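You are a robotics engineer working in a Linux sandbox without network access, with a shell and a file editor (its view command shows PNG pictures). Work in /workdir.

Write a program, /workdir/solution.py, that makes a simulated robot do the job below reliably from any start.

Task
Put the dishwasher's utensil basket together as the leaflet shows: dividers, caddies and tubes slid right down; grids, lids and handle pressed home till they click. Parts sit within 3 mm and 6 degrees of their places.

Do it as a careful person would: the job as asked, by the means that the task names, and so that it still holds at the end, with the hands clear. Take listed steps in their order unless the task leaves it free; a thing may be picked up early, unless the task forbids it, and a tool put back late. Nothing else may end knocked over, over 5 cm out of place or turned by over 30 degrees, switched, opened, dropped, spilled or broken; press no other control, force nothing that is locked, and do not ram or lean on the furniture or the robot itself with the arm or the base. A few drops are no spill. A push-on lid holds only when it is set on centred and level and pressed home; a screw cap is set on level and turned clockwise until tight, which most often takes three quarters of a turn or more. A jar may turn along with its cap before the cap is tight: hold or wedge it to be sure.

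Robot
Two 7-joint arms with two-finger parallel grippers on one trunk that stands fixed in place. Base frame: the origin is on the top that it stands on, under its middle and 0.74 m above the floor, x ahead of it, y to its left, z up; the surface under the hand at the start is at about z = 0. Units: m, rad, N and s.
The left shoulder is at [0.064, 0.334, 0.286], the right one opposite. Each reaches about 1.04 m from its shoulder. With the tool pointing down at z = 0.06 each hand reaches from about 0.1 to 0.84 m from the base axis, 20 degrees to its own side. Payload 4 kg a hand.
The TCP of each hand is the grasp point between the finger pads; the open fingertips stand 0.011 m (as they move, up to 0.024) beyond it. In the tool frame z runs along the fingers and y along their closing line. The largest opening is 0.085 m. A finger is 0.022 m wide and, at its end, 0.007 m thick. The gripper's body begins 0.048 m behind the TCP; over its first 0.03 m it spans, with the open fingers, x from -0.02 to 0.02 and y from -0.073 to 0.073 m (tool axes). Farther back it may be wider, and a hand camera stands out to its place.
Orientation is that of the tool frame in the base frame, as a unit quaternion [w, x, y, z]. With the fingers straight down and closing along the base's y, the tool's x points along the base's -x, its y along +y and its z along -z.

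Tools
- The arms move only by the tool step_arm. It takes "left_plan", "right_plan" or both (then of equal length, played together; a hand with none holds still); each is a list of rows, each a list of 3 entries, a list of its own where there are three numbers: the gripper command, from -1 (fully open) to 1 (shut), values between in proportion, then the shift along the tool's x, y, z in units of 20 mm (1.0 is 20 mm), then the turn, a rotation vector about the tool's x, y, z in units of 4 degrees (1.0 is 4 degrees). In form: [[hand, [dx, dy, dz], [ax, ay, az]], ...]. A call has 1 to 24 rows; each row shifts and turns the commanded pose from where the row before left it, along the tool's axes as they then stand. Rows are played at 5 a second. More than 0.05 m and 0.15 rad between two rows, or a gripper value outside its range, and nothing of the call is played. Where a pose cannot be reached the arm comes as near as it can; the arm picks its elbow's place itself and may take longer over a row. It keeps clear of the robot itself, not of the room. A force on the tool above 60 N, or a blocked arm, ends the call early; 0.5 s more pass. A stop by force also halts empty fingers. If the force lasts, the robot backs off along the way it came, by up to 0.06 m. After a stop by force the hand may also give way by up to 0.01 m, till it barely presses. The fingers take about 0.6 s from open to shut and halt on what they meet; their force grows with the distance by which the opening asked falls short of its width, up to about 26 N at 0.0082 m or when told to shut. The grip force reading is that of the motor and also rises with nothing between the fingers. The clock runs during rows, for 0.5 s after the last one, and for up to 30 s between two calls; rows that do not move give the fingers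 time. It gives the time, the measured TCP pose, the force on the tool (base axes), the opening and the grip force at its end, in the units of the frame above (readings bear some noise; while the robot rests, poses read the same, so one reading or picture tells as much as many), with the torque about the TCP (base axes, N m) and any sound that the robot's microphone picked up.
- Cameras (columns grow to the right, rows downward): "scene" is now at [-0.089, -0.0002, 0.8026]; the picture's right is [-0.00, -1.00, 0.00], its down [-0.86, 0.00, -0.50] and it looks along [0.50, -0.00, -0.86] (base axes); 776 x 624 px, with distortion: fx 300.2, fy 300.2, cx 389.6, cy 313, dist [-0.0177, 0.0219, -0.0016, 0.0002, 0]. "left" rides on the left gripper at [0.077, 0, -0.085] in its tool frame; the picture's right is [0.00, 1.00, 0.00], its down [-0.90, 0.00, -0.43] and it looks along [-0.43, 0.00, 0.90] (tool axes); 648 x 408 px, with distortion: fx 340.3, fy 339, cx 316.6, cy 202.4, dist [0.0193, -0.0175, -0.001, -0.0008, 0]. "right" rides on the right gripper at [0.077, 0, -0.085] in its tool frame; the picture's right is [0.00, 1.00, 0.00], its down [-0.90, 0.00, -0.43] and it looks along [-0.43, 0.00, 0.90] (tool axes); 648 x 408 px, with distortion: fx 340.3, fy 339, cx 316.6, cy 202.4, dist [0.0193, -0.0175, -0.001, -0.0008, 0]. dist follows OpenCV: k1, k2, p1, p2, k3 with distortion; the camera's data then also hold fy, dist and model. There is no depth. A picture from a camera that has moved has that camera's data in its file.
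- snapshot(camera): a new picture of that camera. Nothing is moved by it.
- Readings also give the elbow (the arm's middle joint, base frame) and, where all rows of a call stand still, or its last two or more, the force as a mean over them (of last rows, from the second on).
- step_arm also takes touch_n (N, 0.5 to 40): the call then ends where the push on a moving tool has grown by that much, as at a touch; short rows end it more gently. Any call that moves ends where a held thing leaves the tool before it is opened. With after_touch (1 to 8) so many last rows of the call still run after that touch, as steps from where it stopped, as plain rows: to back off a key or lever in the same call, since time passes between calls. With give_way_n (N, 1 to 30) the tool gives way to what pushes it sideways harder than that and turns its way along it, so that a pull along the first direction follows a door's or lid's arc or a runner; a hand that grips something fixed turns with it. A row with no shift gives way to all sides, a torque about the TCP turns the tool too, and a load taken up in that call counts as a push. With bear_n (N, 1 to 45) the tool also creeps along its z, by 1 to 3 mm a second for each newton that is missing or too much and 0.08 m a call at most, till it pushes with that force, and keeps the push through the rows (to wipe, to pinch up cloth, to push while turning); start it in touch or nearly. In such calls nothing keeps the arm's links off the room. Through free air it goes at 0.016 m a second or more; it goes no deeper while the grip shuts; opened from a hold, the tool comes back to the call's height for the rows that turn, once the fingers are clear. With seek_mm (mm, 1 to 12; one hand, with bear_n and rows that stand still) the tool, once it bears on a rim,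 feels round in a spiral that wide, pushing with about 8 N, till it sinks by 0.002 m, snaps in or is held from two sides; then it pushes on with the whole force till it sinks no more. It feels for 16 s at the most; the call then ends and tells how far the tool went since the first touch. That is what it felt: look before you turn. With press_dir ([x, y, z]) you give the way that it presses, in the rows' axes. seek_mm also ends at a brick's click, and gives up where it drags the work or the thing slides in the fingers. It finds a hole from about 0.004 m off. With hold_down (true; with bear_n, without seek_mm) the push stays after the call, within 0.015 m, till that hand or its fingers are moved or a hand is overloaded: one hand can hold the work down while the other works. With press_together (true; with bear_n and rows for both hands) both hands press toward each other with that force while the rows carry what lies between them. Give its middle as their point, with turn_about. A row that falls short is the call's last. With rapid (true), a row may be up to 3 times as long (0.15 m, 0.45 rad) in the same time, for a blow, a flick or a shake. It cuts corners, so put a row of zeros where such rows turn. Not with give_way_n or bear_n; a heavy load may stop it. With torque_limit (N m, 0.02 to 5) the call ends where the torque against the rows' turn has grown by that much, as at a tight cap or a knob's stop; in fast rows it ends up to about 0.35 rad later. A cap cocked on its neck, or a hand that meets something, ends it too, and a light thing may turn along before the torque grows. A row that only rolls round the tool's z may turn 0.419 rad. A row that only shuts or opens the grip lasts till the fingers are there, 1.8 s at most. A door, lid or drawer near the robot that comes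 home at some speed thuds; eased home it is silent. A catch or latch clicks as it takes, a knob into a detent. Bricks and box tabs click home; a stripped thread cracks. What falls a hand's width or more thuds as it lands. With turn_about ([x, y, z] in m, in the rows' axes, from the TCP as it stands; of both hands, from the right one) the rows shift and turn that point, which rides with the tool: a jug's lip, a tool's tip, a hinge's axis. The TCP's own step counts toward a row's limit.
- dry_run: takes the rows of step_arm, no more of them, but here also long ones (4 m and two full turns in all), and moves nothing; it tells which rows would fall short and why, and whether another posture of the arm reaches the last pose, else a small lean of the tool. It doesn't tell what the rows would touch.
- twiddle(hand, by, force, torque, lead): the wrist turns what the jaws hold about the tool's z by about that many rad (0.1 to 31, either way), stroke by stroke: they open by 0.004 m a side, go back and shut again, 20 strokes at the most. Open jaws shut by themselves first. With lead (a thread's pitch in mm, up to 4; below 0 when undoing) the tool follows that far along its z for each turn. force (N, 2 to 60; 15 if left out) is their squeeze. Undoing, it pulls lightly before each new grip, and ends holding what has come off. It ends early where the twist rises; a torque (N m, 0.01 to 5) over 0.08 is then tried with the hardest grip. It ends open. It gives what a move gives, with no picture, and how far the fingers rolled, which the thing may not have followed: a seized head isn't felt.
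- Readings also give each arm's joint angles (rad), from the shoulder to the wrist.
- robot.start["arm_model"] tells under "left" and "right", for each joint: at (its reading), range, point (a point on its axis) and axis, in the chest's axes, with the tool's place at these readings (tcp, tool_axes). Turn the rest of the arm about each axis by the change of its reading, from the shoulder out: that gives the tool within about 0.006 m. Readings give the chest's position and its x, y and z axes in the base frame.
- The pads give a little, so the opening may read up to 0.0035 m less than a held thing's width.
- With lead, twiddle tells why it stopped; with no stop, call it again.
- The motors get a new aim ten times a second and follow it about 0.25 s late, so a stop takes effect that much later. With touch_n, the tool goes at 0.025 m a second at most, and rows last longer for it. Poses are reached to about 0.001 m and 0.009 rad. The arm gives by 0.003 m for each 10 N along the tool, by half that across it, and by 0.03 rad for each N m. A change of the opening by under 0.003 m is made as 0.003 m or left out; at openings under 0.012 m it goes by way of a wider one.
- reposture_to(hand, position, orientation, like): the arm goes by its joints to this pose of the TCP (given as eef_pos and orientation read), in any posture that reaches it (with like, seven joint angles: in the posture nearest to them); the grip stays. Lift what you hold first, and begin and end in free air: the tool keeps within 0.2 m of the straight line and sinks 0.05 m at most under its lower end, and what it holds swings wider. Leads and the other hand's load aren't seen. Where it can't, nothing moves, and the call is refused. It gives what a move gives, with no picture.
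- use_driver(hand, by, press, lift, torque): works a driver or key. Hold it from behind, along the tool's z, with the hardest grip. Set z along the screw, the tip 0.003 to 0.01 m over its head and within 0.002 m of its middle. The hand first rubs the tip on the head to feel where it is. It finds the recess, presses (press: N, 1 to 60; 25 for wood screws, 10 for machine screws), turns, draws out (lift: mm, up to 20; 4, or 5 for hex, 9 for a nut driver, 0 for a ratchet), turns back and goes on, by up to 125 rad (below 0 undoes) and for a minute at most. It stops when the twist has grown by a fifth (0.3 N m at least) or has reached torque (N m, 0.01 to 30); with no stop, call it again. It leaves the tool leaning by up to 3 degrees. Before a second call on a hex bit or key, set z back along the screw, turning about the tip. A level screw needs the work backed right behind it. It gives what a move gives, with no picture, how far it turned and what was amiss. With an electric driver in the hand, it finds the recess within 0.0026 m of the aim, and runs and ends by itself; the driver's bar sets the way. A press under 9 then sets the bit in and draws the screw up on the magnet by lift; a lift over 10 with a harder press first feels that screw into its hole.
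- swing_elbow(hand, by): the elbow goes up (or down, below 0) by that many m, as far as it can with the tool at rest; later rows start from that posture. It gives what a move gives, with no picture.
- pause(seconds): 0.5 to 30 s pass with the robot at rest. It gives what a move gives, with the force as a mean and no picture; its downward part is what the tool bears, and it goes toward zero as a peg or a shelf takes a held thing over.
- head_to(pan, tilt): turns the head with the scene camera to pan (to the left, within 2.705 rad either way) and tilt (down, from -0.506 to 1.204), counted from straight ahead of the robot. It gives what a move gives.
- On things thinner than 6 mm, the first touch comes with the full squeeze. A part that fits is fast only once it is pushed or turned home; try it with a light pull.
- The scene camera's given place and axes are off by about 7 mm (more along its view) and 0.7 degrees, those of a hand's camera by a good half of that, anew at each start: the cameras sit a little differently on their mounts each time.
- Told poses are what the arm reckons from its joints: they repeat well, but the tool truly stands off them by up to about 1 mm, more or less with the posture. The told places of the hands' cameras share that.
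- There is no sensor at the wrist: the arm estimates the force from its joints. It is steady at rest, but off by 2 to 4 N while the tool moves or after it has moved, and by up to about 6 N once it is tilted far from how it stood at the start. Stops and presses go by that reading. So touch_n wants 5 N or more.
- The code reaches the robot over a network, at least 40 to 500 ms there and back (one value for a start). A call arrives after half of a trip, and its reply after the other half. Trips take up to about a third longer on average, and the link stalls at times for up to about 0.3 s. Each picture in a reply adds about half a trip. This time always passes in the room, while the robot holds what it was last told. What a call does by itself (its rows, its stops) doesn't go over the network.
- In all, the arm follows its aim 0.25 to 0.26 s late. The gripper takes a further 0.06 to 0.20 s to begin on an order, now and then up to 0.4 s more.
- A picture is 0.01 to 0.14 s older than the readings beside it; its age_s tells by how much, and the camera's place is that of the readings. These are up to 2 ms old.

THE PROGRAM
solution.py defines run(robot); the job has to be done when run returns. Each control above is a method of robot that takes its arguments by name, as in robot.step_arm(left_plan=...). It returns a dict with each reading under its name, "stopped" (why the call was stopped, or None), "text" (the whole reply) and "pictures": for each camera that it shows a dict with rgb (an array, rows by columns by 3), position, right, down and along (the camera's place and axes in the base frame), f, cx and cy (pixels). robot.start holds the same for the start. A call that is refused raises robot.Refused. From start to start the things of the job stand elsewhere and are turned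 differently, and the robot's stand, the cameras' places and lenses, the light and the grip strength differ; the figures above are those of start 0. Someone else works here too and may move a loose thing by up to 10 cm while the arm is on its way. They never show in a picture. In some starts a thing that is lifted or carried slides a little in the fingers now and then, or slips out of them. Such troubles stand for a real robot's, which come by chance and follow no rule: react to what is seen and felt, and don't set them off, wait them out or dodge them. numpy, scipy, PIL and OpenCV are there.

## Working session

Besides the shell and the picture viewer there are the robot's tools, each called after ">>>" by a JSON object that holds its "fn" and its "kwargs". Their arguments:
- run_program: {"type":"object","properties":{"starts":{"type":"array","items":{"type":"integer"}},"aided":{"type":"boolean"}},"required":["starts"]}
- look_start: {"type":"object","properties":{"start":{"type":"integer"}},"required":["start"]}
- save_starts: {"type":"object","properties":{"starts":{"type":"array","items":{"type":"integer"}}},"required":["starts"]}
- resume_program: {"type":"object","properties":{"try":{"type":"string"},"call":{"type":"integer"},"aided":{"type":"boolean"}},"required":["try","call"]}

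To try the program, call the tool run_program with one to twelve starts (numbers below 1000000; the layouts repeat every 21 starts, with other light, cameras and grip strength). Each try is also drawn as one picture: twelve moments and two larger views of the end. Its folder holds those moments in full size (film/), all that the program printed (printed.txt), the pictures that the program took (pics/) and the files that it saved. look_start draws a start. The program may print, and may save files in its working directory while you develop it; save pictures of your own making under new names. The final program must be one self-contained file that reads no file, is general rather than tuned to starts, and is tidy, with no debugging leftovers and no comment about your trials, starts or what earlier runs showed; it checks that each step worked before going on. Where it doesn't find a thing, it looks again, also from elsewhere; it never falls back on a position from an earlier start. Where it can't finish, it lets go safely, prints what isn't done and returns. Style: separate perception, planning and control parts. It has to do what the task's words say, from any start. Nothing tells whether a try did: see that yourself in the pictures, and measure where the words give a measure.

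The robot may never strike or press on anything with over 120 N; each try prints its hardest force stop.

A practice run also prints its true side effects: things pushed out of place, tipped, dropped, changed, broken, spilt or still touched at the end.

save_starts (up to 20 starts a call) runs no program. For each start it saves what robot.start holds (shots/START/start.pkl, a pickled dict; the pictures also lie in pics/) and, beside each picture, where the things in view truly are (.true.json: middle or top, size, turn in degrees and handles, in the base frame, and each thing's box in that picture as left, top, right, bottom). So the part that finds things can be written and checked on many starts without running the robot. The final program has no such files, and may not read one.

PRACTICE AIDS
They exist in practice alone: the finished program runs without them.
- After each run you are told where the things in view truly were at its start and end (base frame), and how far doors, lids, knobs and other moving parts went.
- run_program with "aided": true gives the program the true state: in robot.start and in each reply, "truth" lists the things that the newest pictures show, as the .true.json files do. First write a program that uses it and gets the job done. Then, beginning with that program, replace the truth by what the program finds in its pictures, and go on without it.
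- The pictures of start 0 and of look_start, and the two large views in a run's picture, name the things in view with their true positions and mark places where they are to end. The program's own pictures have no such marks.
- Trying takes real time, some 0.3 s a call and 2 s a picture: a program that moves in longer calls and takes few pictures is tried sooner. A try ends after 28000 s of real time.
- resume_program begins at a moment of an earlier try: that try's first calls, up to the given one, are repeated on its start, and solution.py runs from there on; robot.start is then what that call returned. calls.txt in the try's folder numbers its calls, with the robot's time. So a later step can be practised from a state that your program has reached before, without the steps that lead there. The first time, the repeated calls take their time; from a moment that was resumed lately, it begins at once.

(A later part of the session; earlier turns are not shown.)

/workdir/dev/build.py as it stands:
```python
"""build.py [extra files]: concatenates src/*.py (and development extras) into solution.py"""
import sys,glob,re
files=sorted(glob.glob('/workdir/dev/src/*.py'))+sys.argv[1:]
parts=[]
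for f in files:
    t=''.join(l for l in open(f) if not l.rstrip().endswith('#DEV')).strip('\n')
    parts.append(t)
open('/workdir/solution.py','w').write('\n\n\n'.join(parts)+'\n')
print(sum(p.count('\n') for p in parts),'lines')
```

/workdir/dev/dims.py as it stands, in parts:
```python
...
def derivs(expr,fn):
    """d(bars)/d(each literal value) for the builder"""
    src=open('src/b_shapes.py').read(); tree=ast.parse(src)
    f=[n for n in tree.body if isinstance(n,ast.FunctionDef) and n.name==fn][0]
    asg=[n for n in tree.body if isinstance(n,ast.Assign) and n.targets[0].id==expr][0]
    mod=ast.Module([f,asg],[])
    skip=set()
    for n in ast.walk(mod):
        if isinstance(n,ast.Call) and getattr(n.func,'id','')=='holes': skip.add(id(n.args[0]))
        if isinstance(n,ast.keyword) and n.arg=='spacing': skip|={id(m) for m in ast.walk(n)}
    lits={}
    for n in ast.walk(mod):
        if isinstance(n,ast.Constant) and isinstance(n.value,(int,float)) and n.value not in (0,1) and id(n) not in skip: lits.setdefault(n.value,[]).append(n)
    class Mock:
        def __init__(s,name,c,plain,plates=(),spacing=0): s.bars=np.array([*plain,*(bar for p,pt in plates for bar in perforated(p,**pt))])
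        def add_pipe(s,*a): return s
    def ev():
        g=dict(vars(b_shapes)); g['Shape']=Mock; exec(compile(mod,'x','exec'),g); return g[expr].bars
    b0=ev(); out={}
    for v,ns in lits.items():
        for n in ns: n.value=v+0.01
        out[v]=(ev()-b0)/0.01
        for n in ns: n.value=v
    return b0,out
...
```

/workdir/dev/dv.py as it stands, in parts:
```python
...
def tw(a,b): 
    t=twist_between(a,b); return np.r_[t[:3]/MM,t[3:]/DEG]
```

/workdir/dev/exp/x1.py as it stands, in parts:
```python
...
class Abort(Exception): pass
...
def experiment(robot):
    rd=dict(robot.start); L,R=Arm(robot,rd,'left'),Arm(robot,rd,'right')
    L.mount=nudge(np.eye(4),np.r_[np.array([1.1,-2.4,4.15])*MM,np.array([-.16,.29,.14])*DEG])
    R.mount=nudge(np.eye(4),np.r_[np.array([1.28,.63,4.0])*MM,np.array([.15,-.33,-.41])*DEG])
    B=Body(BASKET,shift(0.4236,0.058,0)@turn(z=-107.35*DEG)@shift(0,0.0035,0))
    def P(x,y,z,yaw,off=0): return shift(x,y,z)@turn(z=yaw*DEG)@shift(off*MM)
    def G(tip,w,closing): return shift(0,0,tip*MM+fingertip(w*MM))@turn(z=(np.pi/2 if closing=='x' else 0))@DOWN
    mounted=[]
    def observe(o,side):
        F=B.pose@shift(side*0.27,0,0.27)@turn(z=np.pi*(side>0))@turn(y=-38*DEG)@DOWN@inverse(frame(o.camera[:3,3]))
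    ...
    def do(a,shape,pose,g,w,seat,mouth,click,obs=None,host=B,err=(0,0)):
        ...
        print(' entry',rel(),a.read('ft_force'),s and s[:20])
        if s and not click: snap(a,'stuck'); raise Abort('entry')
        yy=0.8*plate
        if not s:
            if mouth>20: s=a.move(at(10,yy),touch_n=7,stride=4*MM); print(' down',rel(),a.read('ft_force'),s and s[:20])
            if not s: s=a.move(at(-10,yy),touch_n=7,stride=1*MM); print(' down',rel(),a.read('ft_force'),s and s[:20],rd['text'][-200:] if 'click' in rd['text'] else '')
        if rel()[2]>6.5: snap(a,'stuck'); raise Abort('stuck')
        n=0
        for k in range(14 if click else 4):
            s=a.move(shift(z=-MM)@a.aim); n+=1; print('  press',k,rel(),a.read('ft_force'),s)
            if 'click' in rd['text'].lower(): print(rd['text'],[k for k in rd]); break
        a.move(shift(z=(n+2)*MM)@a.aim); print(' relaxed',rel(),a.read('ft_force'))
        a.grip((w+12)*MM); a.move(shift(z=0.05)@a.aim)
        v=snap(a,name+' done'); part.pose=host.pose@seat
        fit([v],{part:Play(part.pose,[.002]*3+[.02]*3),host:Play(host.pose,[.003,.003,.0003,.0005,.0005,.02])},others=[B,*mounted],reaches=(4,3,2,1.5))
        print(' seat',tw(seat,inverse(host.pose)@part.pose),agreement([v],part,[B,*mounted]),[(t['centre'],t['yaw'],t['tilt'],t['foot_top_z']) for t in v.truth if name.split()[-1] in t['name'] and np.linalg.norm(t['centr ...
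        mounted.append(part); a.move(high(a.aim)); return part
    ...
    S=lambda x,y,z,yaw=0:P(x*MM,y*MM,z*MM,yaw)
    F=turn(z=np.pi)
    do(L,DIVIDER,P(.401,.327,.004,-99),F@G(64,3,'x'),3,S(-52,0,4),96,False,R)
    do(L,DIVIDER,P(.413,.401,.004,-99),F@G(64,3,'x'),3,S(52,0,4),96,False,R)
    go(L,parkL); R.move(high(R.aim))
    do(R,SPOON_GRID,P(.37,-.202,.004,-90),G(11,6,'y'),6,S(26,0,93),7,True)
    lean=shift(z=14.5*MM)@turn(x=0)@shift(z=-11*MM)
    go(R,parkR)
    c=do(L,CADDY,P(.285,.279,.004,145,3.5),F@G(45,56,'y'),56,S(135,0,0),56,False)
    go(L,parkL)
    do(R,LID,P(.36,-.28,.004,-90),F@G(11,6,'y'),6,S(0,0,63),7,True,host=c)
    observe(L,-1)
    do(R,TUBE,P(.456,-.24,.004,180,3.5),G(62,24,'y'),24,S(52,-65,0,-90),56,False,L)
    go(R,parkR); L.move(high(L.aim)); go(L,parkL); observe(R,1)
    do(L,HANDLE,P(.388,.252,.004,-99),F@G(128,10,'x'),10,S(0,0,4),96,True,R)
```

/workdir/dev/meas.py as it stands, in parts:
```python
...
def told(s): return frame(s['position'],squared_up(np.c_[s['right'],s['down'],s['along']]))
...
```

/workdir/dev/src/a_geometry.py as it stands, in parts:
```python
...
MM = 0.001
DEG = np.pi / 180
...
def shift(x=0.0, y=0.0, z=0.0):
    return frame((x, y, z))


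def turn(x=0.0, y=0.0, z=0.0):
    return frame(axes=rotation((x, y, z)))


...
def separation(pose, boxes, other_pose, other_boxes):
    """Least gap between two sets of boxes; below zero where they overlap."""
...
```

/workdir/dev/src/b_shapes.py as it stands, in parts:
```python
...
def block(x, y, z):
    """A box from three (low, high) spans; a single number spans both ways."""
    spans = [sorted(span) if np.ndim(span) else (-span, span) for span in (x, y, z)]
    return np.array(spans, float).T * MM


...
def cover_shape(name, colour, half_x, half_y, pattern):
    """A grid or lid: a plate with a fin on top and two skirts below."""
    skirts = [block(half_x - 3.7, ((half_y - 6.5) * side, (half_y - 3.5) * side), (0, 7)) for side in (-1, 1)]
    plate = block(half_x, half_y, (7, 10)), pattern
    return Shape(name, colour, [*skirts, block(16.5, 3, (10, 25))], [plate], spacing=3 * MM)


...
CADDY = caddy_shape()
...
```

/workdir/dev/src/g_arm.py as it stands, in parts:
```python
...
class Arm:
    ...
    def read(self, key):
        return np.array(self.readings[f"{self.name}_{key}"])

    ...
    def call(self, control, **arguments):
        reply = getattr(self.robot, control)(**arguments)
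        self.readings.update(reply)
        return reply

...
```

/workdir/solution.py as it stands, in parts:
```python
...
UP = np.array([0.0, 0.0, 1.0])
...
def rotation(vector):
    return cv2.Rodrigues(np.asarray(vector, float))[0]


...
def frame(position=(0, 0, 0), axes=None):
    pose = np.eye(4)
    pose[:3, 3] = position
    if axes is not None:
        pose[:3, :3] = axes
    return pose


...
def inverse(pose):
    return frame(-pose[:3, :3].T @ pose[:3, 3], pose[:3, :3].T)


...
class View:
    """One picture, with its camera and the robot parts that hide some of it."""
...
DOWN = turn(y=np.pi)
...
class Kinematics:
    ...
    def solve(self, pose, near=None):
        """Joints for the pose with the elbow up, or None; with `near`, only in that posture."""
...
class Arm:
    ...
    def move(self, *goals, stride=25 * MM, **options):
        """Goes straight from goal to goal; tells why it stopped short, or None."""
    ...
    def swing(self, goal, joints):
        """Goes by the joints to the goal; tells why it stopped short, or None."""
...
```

```bash
cd /workdir/dev; python3 - <<'E'
p='exp/x1.py'; s=open(p).read()
s=s.replace("c=do(L,CADDY,P(.285,.279,.004,145,3.5),F@G(45,56,'y')","c=do(L,CADDY,P(.285,.279,.004,145,3.5),G(45,56,'y')")
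s=s.replace("            if 'click' in rd['text'].lower(): print(rd['text'],[k for k in rd]); break\n","            extra={k:v for k,v in LAST.items() if k not in robot.start}\n            if extra or k in (9,): print(extra,rd['text'])\n")
s=s.replace("range(14 if click else 4)","range(18 if click else 6)")
s=s.replace("    rd=dict(robot.start);","    LAST={}\n    def call(self,control,**kw):\n        r=getattr(self.robot,control)(**kw); self.readings.update(r); LAST.clear(); LAST.update(r); return r\n    Arm.call=call\n    rd=dict(robot.start);")
open(p,'w').write(s)
E
python3 build.py exp/x1.py; cd ..; python3 -c "import solution"
```

```text
845 lines
```

>>> {"fn": "run_program", "kwargs": {"starts": [0], "aided": true}}

```text
start 0: the program ran to its end; ended at 411 s after 237 calls; force stops 0; side effects: ub handle is still touched; picture: runs/009_start0/film.png
truly, at the start (base frame, m): utensil basket middle [0.424, 0.058, 0.05], turned -107.0 degrees; basket divider middle [0.413, 0.401, 0.052], turned -99.0 degrees; side caddy middle [0.273, 0.426, 0.039], turned -96.0 degrees; chopstick tube middle [0.456, -0.24, 0.044], turned -180.0 degrees; basket divider middle [0.401, 0.327, 0.052], turned -99.0 degrees; side caddy middle [0.285, 0.279, 0.039], turned 145.0 degrees; chopstick tube middle [0.456, -0.32, 0.044], turned -180.0 degrees; caddy lid middle [0.36, -0.28, 0.017], turned -90.0 degrees; fork grid middle [0.245, -0.202, 0.017], turned -90.0 degrees; spoon grid middle [0.245, -0.28, 0.017], turned -90.0 degrees; caddy lid middle [0.36, -0.358, 0.017], turned -90.0 degrees; fork grid middle [0.245, -0.358, 0.017], turned -90.0 degrees; spoon grid middle [0.37, -0.202, 0.017], turned -90.0 degrees; basket handle middle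 [0.388, 0.252, 0.082], turned -99.0 degrees; grid tray middle [0.34, -0.28, 0.006], turned -90.0 degrees; utensil basket leaflet middle [0.64, 0.035, 0.133], turned -90.0 degrees
truly, at the end (base frame, m): utensil basket middle [0.424, 0.06, 0.05], turned -108.0 degrees; basket divider middle [0.412, 0.01, 0.052], turned -108.0 degrees; side caddy middle [0.273, 0.426, 0.039], turned -96.0 degrees; chopstick tube middle [0.353, 0.03, 0.04], turned 162.0 degrees; basket divider middle [0.444, 0.109, 0.052], turned -108.0 degrees; side caddy middle [0.388, -0.065, 0.035], turned -106.0 degrees; chopstick tube middle [0.456, -0.32, 0.044], turned 180.0 degrees; caddy lid middle [0.387, -0.069, 0.075], turned -107.0 degrees; fork grid middle [0.245, -0.202, 0.017], turned -90.0 degrees; spoon grid middle [0.245, -0.28, 0.017], turned -90.0 degrees; caddy lid middle [0.36, -0.358, 0.017], turned -90.0 degrees; fork grid middle [0.245, -0.358, 0.017], turned -90.0 degrees; spoon grid middle [0.42, 0.035, 0.105], turned -108.0 degrees; basket handle middle [0.433, 0.057, 0.179], turned -107.0 degrees; utensil basket leaflet middle [0.64, 0.035, 0.133], turned -90.0 degrees; grid tray middle [0.34, -0.28, 0.006], turned -90.0 degrees
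[0.4732, 0.2077, 0.2509]
left_orientation: [0.193, 0.763, 0.559, -0.26]
left_ft_force: [-1.2, -1.0, 1.4]
left_moment: [0.25, 0.01, 0.17]
left_opening: 0.068
left_gripper_force: 0.2
left_joint angles: [-0.119, 0.499, 0.014, 1.604, -0.607, 1.389, -0.913]
left_elbow: [0.259, 0.359, 0.6553]
right_eef_pos: [0.3512, 0.0305, 0.0862]
right_orientation: [-0.005, 0.988, -0.156, -0.016]
right_ft_force: [-0.6, -2.3, 11.2]
right_moment: [-0.03, -0.05, 0.28]
right_opening: 0.0228
right_gripper_force: 26.1
right_joint angles: [0.853, 0.637, -0.021, 1.749, -0.03, 0.763, -1.161]
right_elbow: [0.2281, -0.145, 0.6239]
right joints allow a turn about the tool's z of: [2.793, -5.236]
chest position: [0.0, -0.0, 0.2857]
chest axes: [[1.0, 0.0, 0.0001], [0.0, 1.0, 0.0], [-0.0001, 0.0, 1.0]]
head pan, tilt: [-0.002, 1.044]
  press 5 [-0.7  0.9 -0.9 -0.2  0.   0. ] [-2.2 -2.8 13.2] None
{"right joints allow a turn about the tool's z of": [2.793, -5.236]} time_s: 351.5
left_eef_pos: [0.4732, 0.2077, 0.2509]
left_orientation: [0.193, 0.763, 0.559, -0.26]
left_ft_force: [-1.0, -0.6, 1.4]
left_moment: [0.21, 0.05, 0.17]
left_opening: 0.068
left_gripper_force: 0.0
left_joint angles: [-0.119, 0.499, 0.014, 1.604, -0.607, 1.389, -0.913]
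left_elbow: [0.259, 0.359, 0.6553]
right_eef_pos: [0.3515, 0.0306, 0.0862]
right_orientation: [-0.005, 0.988, -0.155, -0.017]
right_ft_force: [-2.2, -2.8, 13.2]
right_moment: [-0.13, -0.04, 0.28]
right_opening: 0.0228
right_gripper_force: 26.3
right_joint angles: [0.852, 0.639, -0.021, 1.745, -0.03, 0.766, -1.159]
right_elbow: [0.2289, -0.145, 0.6241]
right joints allow a turn about the tool's z of: [2.793, -5.236]
chest position: [0.0, -0.0, 0.2857]
chest axes: [[1.0, 0.0, 0.0002], [0.0, 1.0, 0.0], [-0.0002, 0.0, 1.0]]
head pan, tilt: [-0.002, 1.044]
 relaxed [-0.1 -0.3  0.7 -0.3  0.1 -0. ] [-0.6 -0.6 -1.3]
 seat [-0.   0.  -1.8  1.1  0.   0.7] (0.8282881394091909, 53) [([0.352, 0.03, 0.04], 162.0, 0, [0.0, 0.08])] [([0.424, 0.061, 0.05], -108.0)]
== handle 41 pre [ 0.1  0.2 -0.  -0.  -0.  -0.4] (0.4298407834312265, 48)
grip None 0.0095 [-0.3 -0.3 -0.4  0.1 -0.2  0.2]
 hover 0 held [ 1.7 -1.2  0.5  0.5  0.1  0.5] host [-0.9 -1.4 -0.   0.  -0.   0.1] miss [-2.1 -0.5 12.9  0.   0.5 -0.5] [   0.9  486.     0.7 1147. ]
 hover 1 held [ 0.2 -0.3  0.4  0.1 -0.2  0. ] host [ 0.3  0.1 -0.   0.  -0.  -0.1] miss [-0.1  0.3 -0.2  0.   0.1  0. ] [   0.89  514.      0.7  1123.  ]
 entry [-0.7  3.5 96.4 -4.   0.1  0. ] [-3.2 -1.4  0.8] stopped in row 13 (l
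ABORT stuck
```

```bash
cd /workdir; sed -n '/== spoon/,$p' runs/009_start0/printed.txt | cut -c1-700 | grep -v "^\(left\|right\|chest\|head\)"
```

```text
== spoon grid 15 pre [-0.6 -0.1  0.4 -0.  -0.  -0. ] (0.7168092751571014, 252)
grip None 0.0061 [-0.1 -0.1 -0.4 -0.   0.1  0. ]
 hover 0 held [ 0.6 -0.1 -0.5  0.1 -0.7 -0.1] host [ 0.7  0.9  0.  -0.  -0.  -0.2] miss [ 1.5 -2.1 17.1 -0.2 -0.6  0.3] [  0.81 185.     0.85 713.  ]
 hover 1 held [ 0.   0.  -0.  -0.  -0.2  0. ] host [ 0.1 -0.1  0.1 -0.   0.   0. ] miss [-0.1 -0.1  0.5 -0.2 -0.7  0.3] [  0.82 185.     0.82 724.  ]
 hover 2 held [ 0.2  0.  -0.1  0.   0.7  0. ] host [-0.   0.3  0.   0.   0.  -0. ] miss [-0.5  0.1 -0.3  0.2  0.6 -0.2] [  0.83 184.     0.83 712.  ]
 hover 3 held [-0.1 -0.   0.2  0.  -0.5 -0. ] host [-0.  -0.4  0.1  0.  -0.   0. ] miss [ 0.8  0.2  0.  -0.2 -0.6  0.3] [  0.85 184.     0.84 704.  ]
 hover 4 held [ 0.1  0.  -0.3  0.   0.3  0. ] host [ 0.   0.1 -0.  -0.  -0.   0. ] miss [-0.6  0.1  0.1  0.1  0.4 -0.2] [  0.83 184.     0.84 711.  ]
 entry [-1.7  1.4  3.4  0.1  0.5 -0.3] [0.1 0.4 1.7] None
 down [-1.7  1.4  1.5  0.2  0.3 -0.3] [-0.2  0.1  3.3] stopped in row 7 (ri 
  press 0 [-1.7  1.3  1.4  0.1  0.4 -0.1] [-0.2  0.   4.6] None
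{"right joints allow a turn about the tool's z of": [4.363, -3.316]} time_s: 154.5
  press 1 [-1.7  1.3  1.3  0.1  0.4 -0.1] [-0.5 -0.2  6.7] None
{"right joints allow a turn about the tool's z of": [4.363, -3.316]} time_s: 155.4
  press 2 [-1.6  1.3  1.3  0.2  0.3 -0.3] [ 0.3 -0.4  8.2] None
{"right joints allow a turn about the tool's z of": [4.363, -3.316]} time_s: 156.3
  press 3 [-1.8  1.3  1.3  0.2  0.3 -0.1] [-1.3 -1.3 10.1] None
{"right joints allow a turn about the tool's z of": [4.363, -3.316]} time_s: 157.2
  press 4 [-1.8  1.3  1.2  0.2  0.3 -0.1] [-1.9 -1.8 12. ] None
{"right joints allow a turn about the tool's z of": [4.363, -3.316]} time_s: 158.1
  press 5 [-1.8  1.4  1.2  0.2  0.4 -0.1] [-0.9 -1.9 13.3] None
{"right joints allow a turn about the tool's z of": [4.363, -3.316]} time_s: 159.0
  press 6 [-1.9  1.4  1.1  0.2  0.3 -0.1] [-2.7 -2.5 15.6] None
{"right joints allow a turn about the tool's z of": [4.363, -3.316]} time_s: 159.8
  press 7 [-1.9  1.4  1.1  0.4  0.4 -0.1] [-1.6 -2.8 16.9] None
{"right joints allow a turn about the tool's z of": [4.363, -3.316]} time_s: 160.7
  press 8 [-2.   1.4  1.   0.3  0.5 -0.1] [-2.  -3.1 18.6] None
{"right joints allow a turn about the tool's z of": [4.363, -3.316]} time_s: 161.6
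  press 9 [-1.6  1.4  0.2  0.3  0.2 -0.1] [-2.  -3.3 18.8] None
{"right joints allow a turn about the tool's z of": [4.363, -3.316], 'heard': 'snap'} time_s: 162.5
heard: snap
  press 10 [-1.7  1.3  0.2  0.3  0.2 -0.1] [-3.5 -3.8 20.9] None
{"right joints allow a turn about the tool's z of": [4.363, -3.316]} time_s: 163.4
  press 11 [-1.7  1.3  0.2  0.3  0.3 -0.1] [-3.9 -4.3 22.6] None
{"right joints allow a turn about the tool's z of": [4.363, -3.316]} time_s: 164.3
  press 12 [-1.7  1.4  0.2  0.3  0.3 -0.1] [-4.5 -4.9 24.4] None
{"right joints allow a turn about the tool's z of": [4.363, -3.316]} time_s: 165.2
  press 13 [-1.8  1.3  0.2  0.2  0.3 -0.1] [-4.8 -5.3 26.1] None
{"right joints allow a turn about the tool's z of": [4.363, -3.316]} time_s: 166.1
  press 14 [-1.9  1.3  0.1  0.2  0.4 -0.1] [-3.6 -5.3 27.3] None
{"right joints allow a turn about the tool's z of": [4.363, -3.316]} time_s: 167.0
  press 15 [-2.   1.4  0.1  0.2  0.4 -0.1] [-5.5 -6.1 29.5] None
{"right joints allow a turn about the tool's z of": [4.363, -3.316]} time_s: 167.8
  press 16 [-2.   1.4  0.1  0.2  0.4 -0.1] [-4.4 -6.2 30.8] None
{"right joints allow a turn about the tool's z of": [4.363, -3.316]} time_s: 168.7
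  press 17 [-2.1  1.4  0.1  0.3  0.5 -0.1] [-4.7 -6.7 32.6] None
{"right joints allow a turn about the tool's z of": [4.363, -3.316]} time_s: 169.6
 relaxed [-1.8  0.9  2.2  0.2  0.3 -0.1] [-0.2  0.1 -2.4]
 seat [ 0.   0.   0.3  0.  -0.  -0. ] (0.7636801097802253, 247) [([0.42, 0.032, 0.105], -107.0, 0, [0.092, 0.118])] [([0.424, 0.058, 0.05], -107.0)]
== caddy 22 pre [-1.2 -0.7  0.1  0.  -0.   0.6] (0.6868581492276796, 390)
grip None 0.0559 [-0.7  0.4 -0.3 -0.   0.  -0.1]
 hover 0 held [ 1.1  0.   0.6  0.1 -0.1  0.1] host [-0.3  0.2  0.   0.   0.   0.1] miss [-0.2 -0.9 16.2 -0.2  0.  -0.3] [  0.7  398.     0.79 364.  ]
 hover 1 held [ 0.  -0.   0.1  0.   0.   0. ] host [ 0.2  0.1  0.  -0.   0.  -0. ] miss [ 0.1 -0.1  0.2 -0.3  0.1 -0.3] [  0.67 381.     0.81 368.  ]
 entry [-1.   1.2 52.7 -0.1 -0.  -0.3] [-1.5 -1.7  0.6] None
 down [-1.4  1.4 10.8 -0.1 -0.  -0.3] [-0.8 -1.2  0.6] None
 down [-1.1  1.7  0.2 -0.1 -0.  -0.3] [-1.  -0.5  1.6] stopped in row 16 (l 
  press 0 [-0.9  1.8  0.1 -0.1 -0.2 -0.3] [-1.1 -0.4  2.5] None
{"left joints allow a turn about the tool's z of": [6.109, -1.745]} time_s: 218.0
  press 1 [-0.9  1.9  0.1 -0.1 -0.2 -0.3] [-1.8  0.3  4.7] None
{"left joints allow a turn about the tool's z of": [6.109, -1.745]} time_s: 218.9
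  press 2 [-0.9  1.9 -0.  -0.  -0.3 -0.3] [-0.6 -0.5  5.6] None
{"left joints allow a turn about the tool's z of": [6.109, -1.745]} time_s: 219.8
  press 3 [-0.8  1.9 -0.  -0.1 -0.2 -0.3] [-2.7  1.6  8.1] None
{"left joints allow a turn about the tool's z of": [6.109, -1.745]} time_s: 220.7
  press 4 [-0.8  2.  -0.  -0.  -0.3 -0.3] [-1.7  0.3  8.9] None
{"left joints allow a turn about the tool's z of": [6.109, -1.745]} time_s: 221.6
  press 5 [-0.8  2.  -0.  -0.  -0.1 -0.3] [-2.1  0.7 10.8] None
{"left joints allow a turn about the tool's z of": [6.109, -1.745]} time_s: 222.5
 relaxed [-1.6  0.1  1.6 -0.3 -0.1 -0.3] [-2.5 -0.1 -0.1]
 seat [-0.1 -0.4 -0.8 -0.1  0.  -0.3] (0.6584661045602612, 294) [([0.388, -0.066, 0.035], -108.0, 0, [0.0, 0.07])] [([0.424, 0.06, 0.05], -107.0)]
== caddy lid 26 pre [-0.5  0.6  0.4  0.  -0.  -0.1] (0.7325879657857364, 245)
grip None 0.0061 [-0.   0.1 -0.3 -0.1  0.1  0.1]
 hover 0 held [ 0.5  0.2  8.   0.  -8.2  0.1] host [ 0.5 -0.3 -0.   0.  -0.  -0.4] miss [-0.1 -1.1  9.1 -0.2  8.4  0.5] [  0.63 146.     0.45  89.  ]
 hover 1 held [-0.1  0.   1.4  0.   4.7 -0.1] host [ 0.1  0.6  0.1 -0.   0.   0.1] miss [ 0.4 -0.1 -1.   0.2 -4.7 -0.1] [  0.77 155.     0.67  62.  ]
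 hover 2 held [ 0.3  0.  -0.3 -0.  -0.7 -0.1] host [ 0.4  1.2  0.  -0.   0.  -0. ] miss [ 1.9  0.8 -0.4  0.2  0.7  0.1] [  0.71 156.     0.9   48.  ]
 hover 3 held [ 0.1  0.   0.3  0.   1.  -0. ] host [ 0.2 -0.1  0.  -0.   0.   0. ] miss [-0.2 -0.7  0.3 -0.1 -1.   0.1] [  0.73 158.     0.91  66.  ]
 hover 4 held [-0.   0.  -0.  -0.  -0.6 -0. ] host [ 0.1  0.   0.1  0.  -0.  -0. ] miss [-0.6  0.3 -0.1  0.1  0.5  0.2] [  0.7 160.    0.9  67. ]
 entry [0.8 1.  2.7 0.1 0.4 0.2] [0.1 1.7 1.8] stopped in row 8 (ri
  press 0 [0.8 1.1 2.5 0.1 0.4 0.1] [-0.1  1.5  3.9] None
{"right joints allow a turn about the tool's z of": [1.571, -6.283]} time_s: 279.0
  press 1 [0.5 1.2 2.3 0.  0.6 0.2] [-0.5  1.4  6.2] None
{"right joints allow a turn about the tool's z of": [1.571, -6.283]} time_s: 279.9
  press 2 [0.3 0.9 2.  0.1 0.6 0.1] [0.2 1.1 8.1] None
{"right joints allow a turn about the tool's z of": [1.571, -6.283]} time_s: 280.8
  press 3 [0.3 1.  2.  0.  0.6 0.2] [-0.9  0.9  9.2] None
{"right joints allow a turn about the tool's z of": [1.571, -6.283]} time_s: 281.7
  press 4 [0.4 1.  1.9 0.2 0.6 0.1] [ 0.   0.6 10.7] None
{"right joints allow a turn about the tool's z of": [1.571, -6.283]} time_s: 282.5
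  press 5 [0.2 1.1 1.8 0.  0.6 0.2] [-2.   0.2 13.4] None
{"right joints allow a turn about the tool's z of": [1.571, -6.283]} time_s: 283.5
  press 6 [0.1 1.1 1.7 0.2 0.6 0.2] [-1.3 -0.2 15.2] None
{"right joints allow a turn about the tool's z of": [1.571, -6.283]} time_s: 284.4
  press 7 [0.1 1.2 1.6 0.2 0.6 0.2] [-1.4 -0.6 17.2] None
{"right joints allow a turn about the tool's z of": [1.571, -6.283]} time_s: 285.3
  press 8 [-0.2  1.2  1.5  0.2  0.6  0.2] [-1.7 -0.9 18.7] None
{"right joints allow a turn about the tool's z of": [1.571, -6.283]} time_s: 286.1
  press 9 [0.3 1.2 0.7 0.3 0.8 0.1] [-2.9 -2.2 19.4] None
{"right joints allow a turn about the tool's z of": [1.571, -6.283], 'heard': 'snap'} time_s: 287.1
heard: snap
  press 10 [0.2 1.2 0.6 0.2 0.7 0.2] [-4.3 -2.  21.2] None
{"right joints allow a turn about the tool's z of": [1.571, -6.283]} time_s: 287.9
  press 11 [0.1 1.2 0.6 0.2 0.7 0.2] [-3.2 -2.1 22.9] None
{"right joints allow a turn about the tool's z of": [1.571, -6.283]} time_s: 288.8
  press 12 [-0.   1.4  0.6  0.3  0.7  0.2] [-3.7 -2.4 24.8] None
{"right joints allow a turn about the tool's z of": [1.571, -6.283]} time_s: 289.7
  press 13 [-0.1  1.4  0.6  0.3  0.7  0.2] [-4.2 -2.8 27. ] None
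{"right joints allow a turn about the tool's z of": [1.571, -6.283]} time_s: 290.6
  press 14 [-0.3  1.5  0.5  0.3  0.7  0.2] [-4.7 -3.2 29.1] None
{"right joints allow a turn about the tool's z of": [1.571, -6.283]} time_s: 291.4
  press 15 [-0.3  1.5  0.5  0.3  0.7  0.2] [-5.1 -3.6 31.1] None
{"right joints allow a turn about the tool's z of": [1.571, -6.283]} time_s: 292.3
  press 16 [-0.5  1.6 -0.   0.3  0.5  0.2] [-5.8 -3.8 32.1] None
{"right joints allow a turn about the tool's z of": [1.571, -6.283]} time_s: 293.2
  press 17 [-0.9  1.9 -0.2  0.3  0.5  0.2] [-5.9 -3.9 32.8] None
{"right joints allow a turn about the tool's z of": [1.571, -6.283]} time_s: 294.1
 relaxed [0.6 0.9 3.9 0.1 0.4 0.1] [ 0.1 -0.1 -1.4]
 seat [-0.   0.   0.8  0.4  0.6 -0.1] (0.7648804950558532, 244) [([0.388, -0.069, 0.075], -108.0, 0, [0.062, 0.088])] [([0.425, 0.061, 0.05], -107.0)]
== tube 33 pre [-0.7  0.3 -0.1  0.  -0.1  0.4] (0.840117647110064, 74)
grip None 0.0228 [ 0.1 -0.2 -0.1 -0.   0.3 -0.2]
 hover 0 held [ 2.3  0.1  0.4 -0.1  1.2 -0.1] host [ 0.5  0.1 -0.2 -0.  -0.  -0.2] miss [ 1.  -0.1 16.5  1.2 -0.   0.5] [   0.73  172.      0.6  1049.  ]
 hover 1 held [ 0.4  0.6  0.4 -0.1  0.4 -0. ] host [ 0.5  1.7 -0.   0.  -0.  -0. ] miss [ 2.3  0.4 -0.1  0.6 -0.4 -0. ] [  0.75 148.     0.71 985.  ]
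 hover 2 held [-0.3  0.2  0.2 -0.1 -0.1 -0. ] host [ 0.2  0.   0.  -0.  -0.   0. ] miss [ 0.5 -0.1 -0.3 -0.1 -0.1 -0. ] [  0.78 149.     0.71 989.  ]
 entry [-0.   2.2 51.9  0.2 -0.1  0. ] [-0.3  0.4  2. ] None
 down [-0.4  0.7  9.8 -0.2  0.2 -0. ] [0.1 1.3 1.3] None
 down [-0.2  1.  -0.8 -0.2  0.1 -0. ] [-0.2 -0.3  1.4] stopped in row 15 (r 
  press 0 [-0.3  0.9 -0.9 -0.2  0.1 -0. ] [-0.8 -0.4  3.1] None
{"right joints allow a turn about the tool's z of": [2.793, -5.236]} time_s: 347.0
  press 1 [-0.4  0.9 -0.9 -0.2  0.1 -0. ] [-1.  -0.8  5.1] None
{"right joints allow a turn about the tool's z of": [2.793, -5.236]} time_s: 347.9
  press 2 [-0.5  0.9 -1.  -0.1  0.1 -0. ] [-0.2 -1.5  7.1] None
{"right joints allow a turn about the tool's z of": [2.793, -5.236]} time_s: 348.7
  press 3 [-0.5  0.9 -1.  -0.2  0.   0. ] [-1.7 -1.9  9.8] None
{"right joints allow a turn about the tool's z of": [2.793, -5.236]} time_s: 349.7
  press 4 [-0.5  0.8 -0.9 -0.1  0.  -0.1] [-0.6 -2.3 11.2] None
{"right joints allow a turn about the tool's z of": [2.793, -5.236]} time_s: 350.6
  press 5 [-0.7  0.9 -0.9 -0.2  0.   0. ] [-2.2 -2.8 13.2] None
{"right joints allow a turn about the tool's z of": [2.793, -5.236]} time_s: 351.5
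 relaxed [-0.1 -0.3  0.7 -0.3  0.1 -0. ] [-0.6 -0.6 -1.3]
 seat [-0.   0.  -1.8  1.1  0.   0.7] (0.8282881394091909, 53) [([0.352, 0.03, 0.04], 162.0, 0, [0.0, 0.08])] [([0.424, 0.061, 0.05], -108.0)]
== handle 41 pre [ 0.1  0.2 -0.  -0.  -0.  -0.4] (0.4298407834312265, 48)
grip None 0.0095 [-0.3 -0.3 -0.4  0.1 -0.2  0.2]
 hover 0 held [ 1.7 -1.2  0.5  0.5  0.1  0.5] host [-0.9 -1.4 -0.   0.  -0.   0.1] miss [-2.1 -0.5 12.9  0.   0.5 -0.5] [   0.9  486.     0.7 1147. ]
 hover 1 held [ 0.2 -0.3  0.4  0.1 -0.2  0. ] host [ 0.3  0.1 -0.   0.  -0.  -0.1] miss [-0.1  0.3 -0.2  0.   0.1  0. ] [   0.89  514.      0.7  1123.  ]
 entry [-0.7  3.5 96.4 -4.   0.1  0. ] [-3.2 -1.4  0.8] stopped in row 13 (l
ABORT stuck
```

```bash
cd /workdir/dev
python3 - <<'E'
p='src/b_shapes.py'; s=open(p).read()
s=s.replace("(half_y - 3.5) * side), (0, 7))","(half_y - 3.5) * side), (0, 8))").replace("block(half_x, half_y, (7, 10))","block(half_x, half_y, (8, 11))").replace("block(16.5, 3, (10, 25))","block(16.5, 3, (11, 25.8))")
open(p,'w').write(s)
E
cat > t4.py <<'E'
from dv import *
import json,glob
def things(st):
    T={}
    for f in glob.glob(f'../shots/{st}/pics/*.true.json'):
        for t in json.load(open(f))['things']: T[t['name'],tuple(t['centre'])]=t
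    return list(T.values())
def P(t): return shift(*t['centre'][:2])@turn(z=t['yaw']*DEG)
if __name__=='__main__':
  for st in range(20):
    T=things(st); g=lambda n:[t for t in T if t['name']==n]
    if st==0: print(set(t['name'] for t in T))
    s=pickle.load(open(f'../shots/{st}/start.pkl','rb'))
    B=P(g('utensil basket')[0])@shift(y=3.5*MM)
    h=g('basket handle')[0]; H=P(h); tr=g('divider tray')
    TL=H@shift(-0.0767,-0.0587)
    gt=g('grid tray'); TR=P(gt[0]) if gt else None
    if tr: print('   tray',tr[0]['size'],tw(TL,P(tr[0])))
    lf=P(g('utensil basket leaflet')[0])
    sl=lambda F,b,G,c:round(separation(F,b[None],G,c[None])/MM)
    out=[]
    for sd in (-1,1):
        C=B@shift(sd*0.135); cb=block(25,28,(0,70))
        out+=[sl(C,cb,TL,block(160,120,(0,12))), sl(C,cb,TR,block(120,160,(0,12)) if 0 else block(160,120,(0,12))) if gt else None, sl(C,cb,H,block(5,42,(0,160)))]
    lb=block(210,96.5,(0,200))
    print(st,'caddy vs L,R,handle',out,'leaf',[sl(B@shift(sd*.052,-.065),block(12,12,(0,80)),lf,lb) for sd in(-1,1)],[sl(B@shift(sd*.135),cb,lf,lb) for sd in(-1,1)],'basket-trayL',sl(B,block(109,45,(0,100)),TL,block(160,120,(0,12))),s['left_eef_pos'],s['right_eef_pos'])
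E
python3 t4.py; python3 - <<'E'
import pickle
sh=pickle.load(open('/workdir/runs/009_start0/shots.pkl','rb'))
print({t['name']:(t['size'],t['centre'],t['yaw']) for s in sh for t in s['truth'] if 'tray' in t['name']})
E
```

```text
{'utensil basket', 'utensil basket leaflet', 'basket handle', 'basket divider', 'caddy lid', 'spoon grid', 'fork grid', 'grid tray', 'side caddy', 'chopstick tube'}
0 caddy vs L,R,handle [-4, 274, 24, 208, 16, 286] leaf [148, 179] [43, 122] basket-trayL -11 [0.459, -0.0226, 0.374] [0.4102, -0.4397, 0.2763]
1 caddy vs L,R,handle [22, 238, 100, 292, -12, 370] leaf [127, 137] [38, 62] basket-trayL 72 [0.5433, 0.0129, 0.2956] [0.4563, -0.4495, 0.323]
2 caddy vs L,R,handle [241, -12, 319, -8, 213, 70] leaf [77, 34] [150, 40] basket-trayL 32 [0.4529, 0.0791, 0.3642] [0.3756, -0.2656, 0.3745]
3 caddy vs L,R,handle [-12, 287, 38, 225, 22, 306] leaf [171, 148] [108, 47] basket-trayL 7 [0.4511, 0.0894, 0.3198] [0.4392, -0.3203, 0.3003]
4 caddy vs L,R,handle [-12, 272, 54, 246, 2, 324] leaf [166, 164] [86, 82] basket-trayL 26 [0.4511, 0.0892, 0.296] [0.4798, -0.2571, 0.3386]
5 caddy vs L,R,handle [-12, 312, 15, 204, 44, 285] leaf [134, 120] [64, 26] basket-trayL -12 [0.3687, 0.0738, 0.3674] [0.4309, -0.3319, 0.3147]
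6 caddy vs L,R,handle [-12, 255, 66, 256, -12, 336] leaf [137, 134] [59, 49] basket-trayL 37 [0.3664, 0.0856, 0.3561] [0.4652, -0.2814, 0.3515]
7 caddy vs L,R,handle [19, 289, 98, 289, 21, 368] leaf [135, 132] [57, 49] basket-trayL 70 [0.4533, 0.0767, 0.3648] [0.5265, -0.4316, 0.2984]
8 caddy vs L,R,handle [-12, 291, 42, 233, 21, 312] leaf [130, 135] [44, 58] basket-trayL 14 [0.3628, 0.0989, 0.3619] [0.4793, -0.2565, 0.2744]
9 caddy vs L,R,handle [206, 52, 284, -12, 322, 15] leaf [19, 8] [75, 47] basket-trayL -12 [0.4309, 0.1608, 0.351] [0.4218, -0.1839, 0.3346]
10 caddy vs L,R,handle [302, -12, 382, 32, 219, 112] leaf [-3, 2] [42, 55] basket-trayL 83 [0.4441, 0.1191, 0.3033] [0.4743, -0.2655, 0.2891]
11 caddy vs L,R,handle [-12, 260, 66, 252, -3, 330] leaf [143, 171] [38, 113] basket-trayL 34 [0.4529, 0.076, 0.3272] [0.4281, -0.3343, 0.293]
12 caddy vs L,R,handle [209, 27, 287, -12, 284, 29] leaf [20, 52] [37, 120] basket-trayL -5 [0.3564, 0.1203, 0.3719] [0.4082, -0.2115, 0.3668]
13 caddy vs L,R,handle [-12, 319, 34, 225, 51, 303] leaf [162, 156] [85, 71] basket-trayL 5 [0.3664, 0.085, 0.357] [0.4526, -0.3009, 0.3044]
14 caddy vs L,R,handle [-12, 265, 60, 246, 0, 326] leaf [152, 132] [86, 34] basket-trayL 28 [0.4452, 0.1159, 0.3056] [0.4525, -0.3013, 0.3432]
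15 caddy vs L,R,handle [-12, 319, 58, 249, 51, 328] leaf [149, 147] [69, 64] basket-trayL 30 [0.4476, 0.1041, 0.3227] [0.3507, -0.2972, 0.3685]
16 caddy vs L,R,handle [22, 208, 100, 288, -12, 367] leaf [156, 165] [67, 90] basket-trayL 69 [0.365, 0.0923, 0.3605] [0.3614, -0.2844, 0.3421]
17 caddy vs L,R,handle [-12, 314, 22, 204, 54, 285] leaf [158, 133] [97, 31] basket-trayL -12 [0.4394, 0.1338, 0.2746] [0.4557, -0.296, 0.321]
18 caddy vs L,R,handle [-6, 257, 72, 264, -12, 342] leaf [119, 127] [32, 51] basket-trayL 45 [0.4438, 0.1188, 0.2719] [0.3764, -0.2643, 0.3428]
19 caddy vs L,R,handle [-7, 260, 72, 263, -9, 341] leaf [156, 148] [80, 61] basket-trayL 43 [0.37, 0.0715, 0.3591] [0.3808, -0.2586, 0.3585]
{'divider tray': ([0.24, 0.32, 0.024], [0.342, 0.337, 0.012], -99.0), 'grid tray': ([0.24, 0.32, 0.012], [0.34, -0.28, 0.006], -90.0)}
```

```bash
cd /workdir/dev; sed -i 's/block(160,120,/block(120,160,/g' t4.py; python3 t4.py | cut -c1-130
```

```text
{'grid tray', 'fork grid', 'utensil basket', 'chopstick tube', 'utensil basket leaflet', 'caddy lid', 'spoon grid', 'basket divide
0 caddy vs L,R,handle [-12, 314, 24, 248, 56, 286] leaf [148, 179] [43, 122] basket-trayL 29 [0.459, -0.0226, 0.374] [0.4102, -0.4
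1 caddy vs L,R,handle [62, 277, 100, 332, 7, 370] leaf [127, 137] [38, 62] basket-trayL 112 [0.5433, 0.0129, 0.2956] [0.4563, -0.4
2 caddy vs L,R,handle [281, 6, 319, 32, 253, 70] leaf [77, 34] [150, 40] basket-trayL 72 [0.4529, 0.0791, 0.3642] [0.3756, -0.2656
3 caddy vs L,R,handle [-1, 327, 38, 265, 62, 306] leaf [171, 148] [108, 47] basket-trayL 47 [0.4511, 0.0894, 0.3198] [0.4392, -0.3
4 caddy vs L,R,handle [16, 312, 54, 286, 42, 324] leaf [166, 164] [86, 82] basket-trayL 66 [0.4511, 0.0892, 0.296] [0.4798, -0.257
5 caddy vs L,R,handle [-12, 352, 15, 239, 84, 285] leaf [134, 120] [64, 26] basket-trayL 21 [0.3687, 0.0738, 0.3674] [0.4309, -0.3
6 caddy vs L,R,handle [23, 295, 66, 291, 25, 336] leaf [137, 134] [59, 49] basket-trayL 71 [0.3664, 0.0856, 0.3561] [0.4652, -0.28
7 caddy vs L,R,handle [56, 329, 98, 326, 61, 368] leaf [135, 132] [57, 49] basket-trayL 107 [0.4533, 0.0767, 0.3648] [0.5265, -0.4
8 caddy vs L,R,handle [4, 330, 42, 273, 60, 312] leaf [130, 135] [44, 58] basket-trayL 54 [0.3628, 0.0989, 0.3619] [0.4793, -0.256
9 caddy vs L,R,handle [246, 92, 284, -12, 362, 15] leaf [19, 8] [75, 47] basket-trayL 26 [0.4309, 0.1608, 0.351] [0.4218, -0.1839,
10 caddy vs L,R,handle [337, -10, 382, 68, 259, 112] leaf [-3, 2] [42, 55] basket-trayL 118 [0.4441, 0.1191, 0.3033] [0.4743, -0.2
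11 caddy vs L,R,handle [28, 300, 66, 292, 37, 330] leaf [143, 171] [38, 113] basket-trayL 74 [0.4529, 0.076, 0.3272] [0.4281, -0.3
12 caddy vs L,R,handle [249, 67, 287, -9, 324, 29] leaf [20, 52] [37, 120] basket-trayL 35 [0.3564, 0.1203, 0.3719] [0.4082, -0.21
13 caddy vs L,R,handle [-4, 359, 34, 265, 91, 303] leaf [162, 156] [85, 71] basket-trayL 45 [0.3664, 0.085, 0.357] [0.4526, -0.300
14 caddy vs L,R,handle [22, 305, 60, 286, 40, 326] leaf [152, 132] [86, 34] basket-trayL 68 [0.4452, 0.1159, 0.3056] [0.4525, -0.3
15 caddy vs L,R,handle [19, 359, 58, 289, 91, 328] leaf [149, 147] [69, 64] basket-trayL 70 [0.4476, 0.1041, 0.3227] [0.3507, -0.2
16 caddy vs L,R,handle [62, 248, 100, 328, -12, 367] leaf [156, 165] [67, 90] basket-trayL 109 [0.365, 0.0923, 0.3605] [0.3614, -0
17 caddy vs L,R,handle [-12, 354, 22, 243, 94, 285] leaf [158, 133] [97, 31] basket-trayL 28 [0.4394, 0.1338, 0.2746] [0.4557, -0.
18 caddy vs L,R,handle [33, 296, 72, 303, 26, 342] leaf [119, 127] [32, 51] basket-trayL 84 [0.4438, 0.1188, 0.2719] [0.3764, -0.2
19 caddy vs L,R,handle [33, 300, 72, 303, 31, 341] leaf [156, 148] [80, 61] basket-trayL 83 [0.37, 0.0715, 0.3591] [0.3808, -0.258
```

```bash
cd /workdir/dev; ls -l --time-style=full-iso ../runs/009_start0/solution.py ../runs/009_start0/shots.pkl ../runs/009_start0/film.png ../runs/009_start0/pics | head -12; ls -l --time-style=full-iso ../runs/009_start0/pics | tail -3
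cat > exp/x3.py <<'E'
import pickle
SH=[]
def run(robot):
    np.set_printoptions(suppress=True,linewidth=200)
    try: experiment(robot)
    finally: pickle.dump(SH,open('shots.pkl','wb'))
def snap(a,name):
    r=a.robot.snapshot(camera=a.name); pic=r['pictures'][a.name]
    tool=View(pic).told@inverse(a.camera)
    d=dict(pic); d.update(name=name,cam=a.name,truth=r.get('truth'),tool=tool,opening=a.opening,mount=a.mount,joints={k:a.readings[k+'_joint angles'] for k in('left','right')},pose=a.pose); SH.append(d)
    return r
def go(a,P):
    q=a.kinematics.solve(P)
    if q is None: print('noik',P[:3,3]); return
    s=a.swing(P,q)
    if s: print(s)
def experiment(robot):
    rd=dict(robot.start); L,R=Arm(robot,rd,'left'),Arm(robot,rd,'right')
    print(L.camera,R.camera); SH.append(dict(robot.start['pictures']['scene'],cam='scene',name='scene',model=robot.start['arm_model'],truth=robot.start['truth']))
    def T(x,y,z,yaw,tilt=0): return shift(x,y,z)@turn(z=yaw*DEG)@turn(y=-tilt*DEG)@DOWN
    go(L,T(0.34,0.62,0.32,-90)); snap(L,'s')
    go(R,T(0.34,-0.46,0.32,90)); snap(R,'s')
    for y in (0.40,0.18): L.move(T(0.34,y,0.32,-90),stride=0.045); snap(L,'s')
    L.move(T(0.34,0.3,0.32,180),T(0.34,0.36,0.32,90),stride=0.028); snap(L,'s'); print(L.joints)
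    for y in (-0.24,-0.02): R.move(T(0.34,y,0.32,90),stride=0.045); snap(R,'s')
    R.move(T(0.34,-0.1,0.32,180),T(0.34,-0.15,0.32,-90),stride=0.028); snap(R,'s'); print(R.joints)
    t=[t for s in SH for t in s['truth'] if t['name']=='utensil basket'][0]; c=np.array(t['centre'])
    for a,o,side in ((R,L,-1),(L,R,1)):
        for yaw,tilt in ((-90,-10),(-90,15),(-180,-10),(-270,15),(-270,-10))[::(1 if a is R else -1)]:
            F=T(0,0,0,yaw,tilt); ray=F[:3,:3]@rotation((0,-14*DEG,0))@UP
            F[:3,3]=c+UP*0.03-0.26*ray-F[:3,:3]@a.camera[:3,3]
            a.move(F,stride=0.028); snap(a,'cal'); 
        a.move(shift(z=0.1)@a.aim); a.move(T(0.34,0.45 if a is L else -0.4,0.32,0)@np.eye(4)@turn(z=0) if 0 else frame((0.34,0.45 if a is L else -0.4,0.32),a.aim[:3,:3]),stride=0.045)
    go(L,T(0.4,0.2,0.3,180)); go(R,T(0.4,-0.1,0.42,90,55)); snap(R,'gripper')
    L.move(T(0.4,0.2,0.3,90),stride=0.028); snap(R,'gripper')
    L.move(T(0.4,0.2,0.3,180),T(0.4,0.2,0.3,270),stride=0.028); snap(R,'gripper')
E
python3 build.py exp/x3.py; cd ..; python3 -c "import solution"
```

```text
-rw-r--r-- 1 agent agent  1357920 1970-01-01 00:00:00.000000000 +0000 ../runs/009_start0/film.png
-rw-r--r-- 1 agent agent 36622799 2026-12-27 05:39:10.558656908 +0000 ../runs/009_start0/shots.pkl
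-rw-r--r-- 1 agent agent    41596 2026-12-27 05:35:09.641207446 +0000 ../runs/009_start0/solution.py

../runs/009_start0/pics:
total 19292
-rw-r--r-- 1 agent agent    276 1970-01-01 00:00:00.000000000 +0000 000_left.json
-rw-r--r-- 1 agent agent 354442 1970-01-01 00:00:00.000000000 +0000 000_left.png
-rw-r--r-- 1 agent agent    276 1970-01-01 00:00:00.000000000 +0000 000_right.json
-rw-r--r-- 1 agent agent 404893 1970-01-01 00:00:00.000000000 +0000 000_right.png
-rw-r--r-- 1 agent agent    274 1970-01-01 00:00:00.000000000 +0000 000_scene.json
-rw-r--r-- 1 agent agent 619606 1970-01-01 00:00:00.000000000 +0000 000_scene.png
-rw-r--r-- 1 agent agent 450536 1970-01-01 00:00:00.000000000 +0000 273_right.png
-rw-r--r-- 1 agent agent    279 1970-01-01 00:00:00.000000000 +0000 275_left.json
-rw-r--r-- 1 agent agent 345138 1970-01-01 00:00:00.000000000 +0000 275_left.png
764 lines
```

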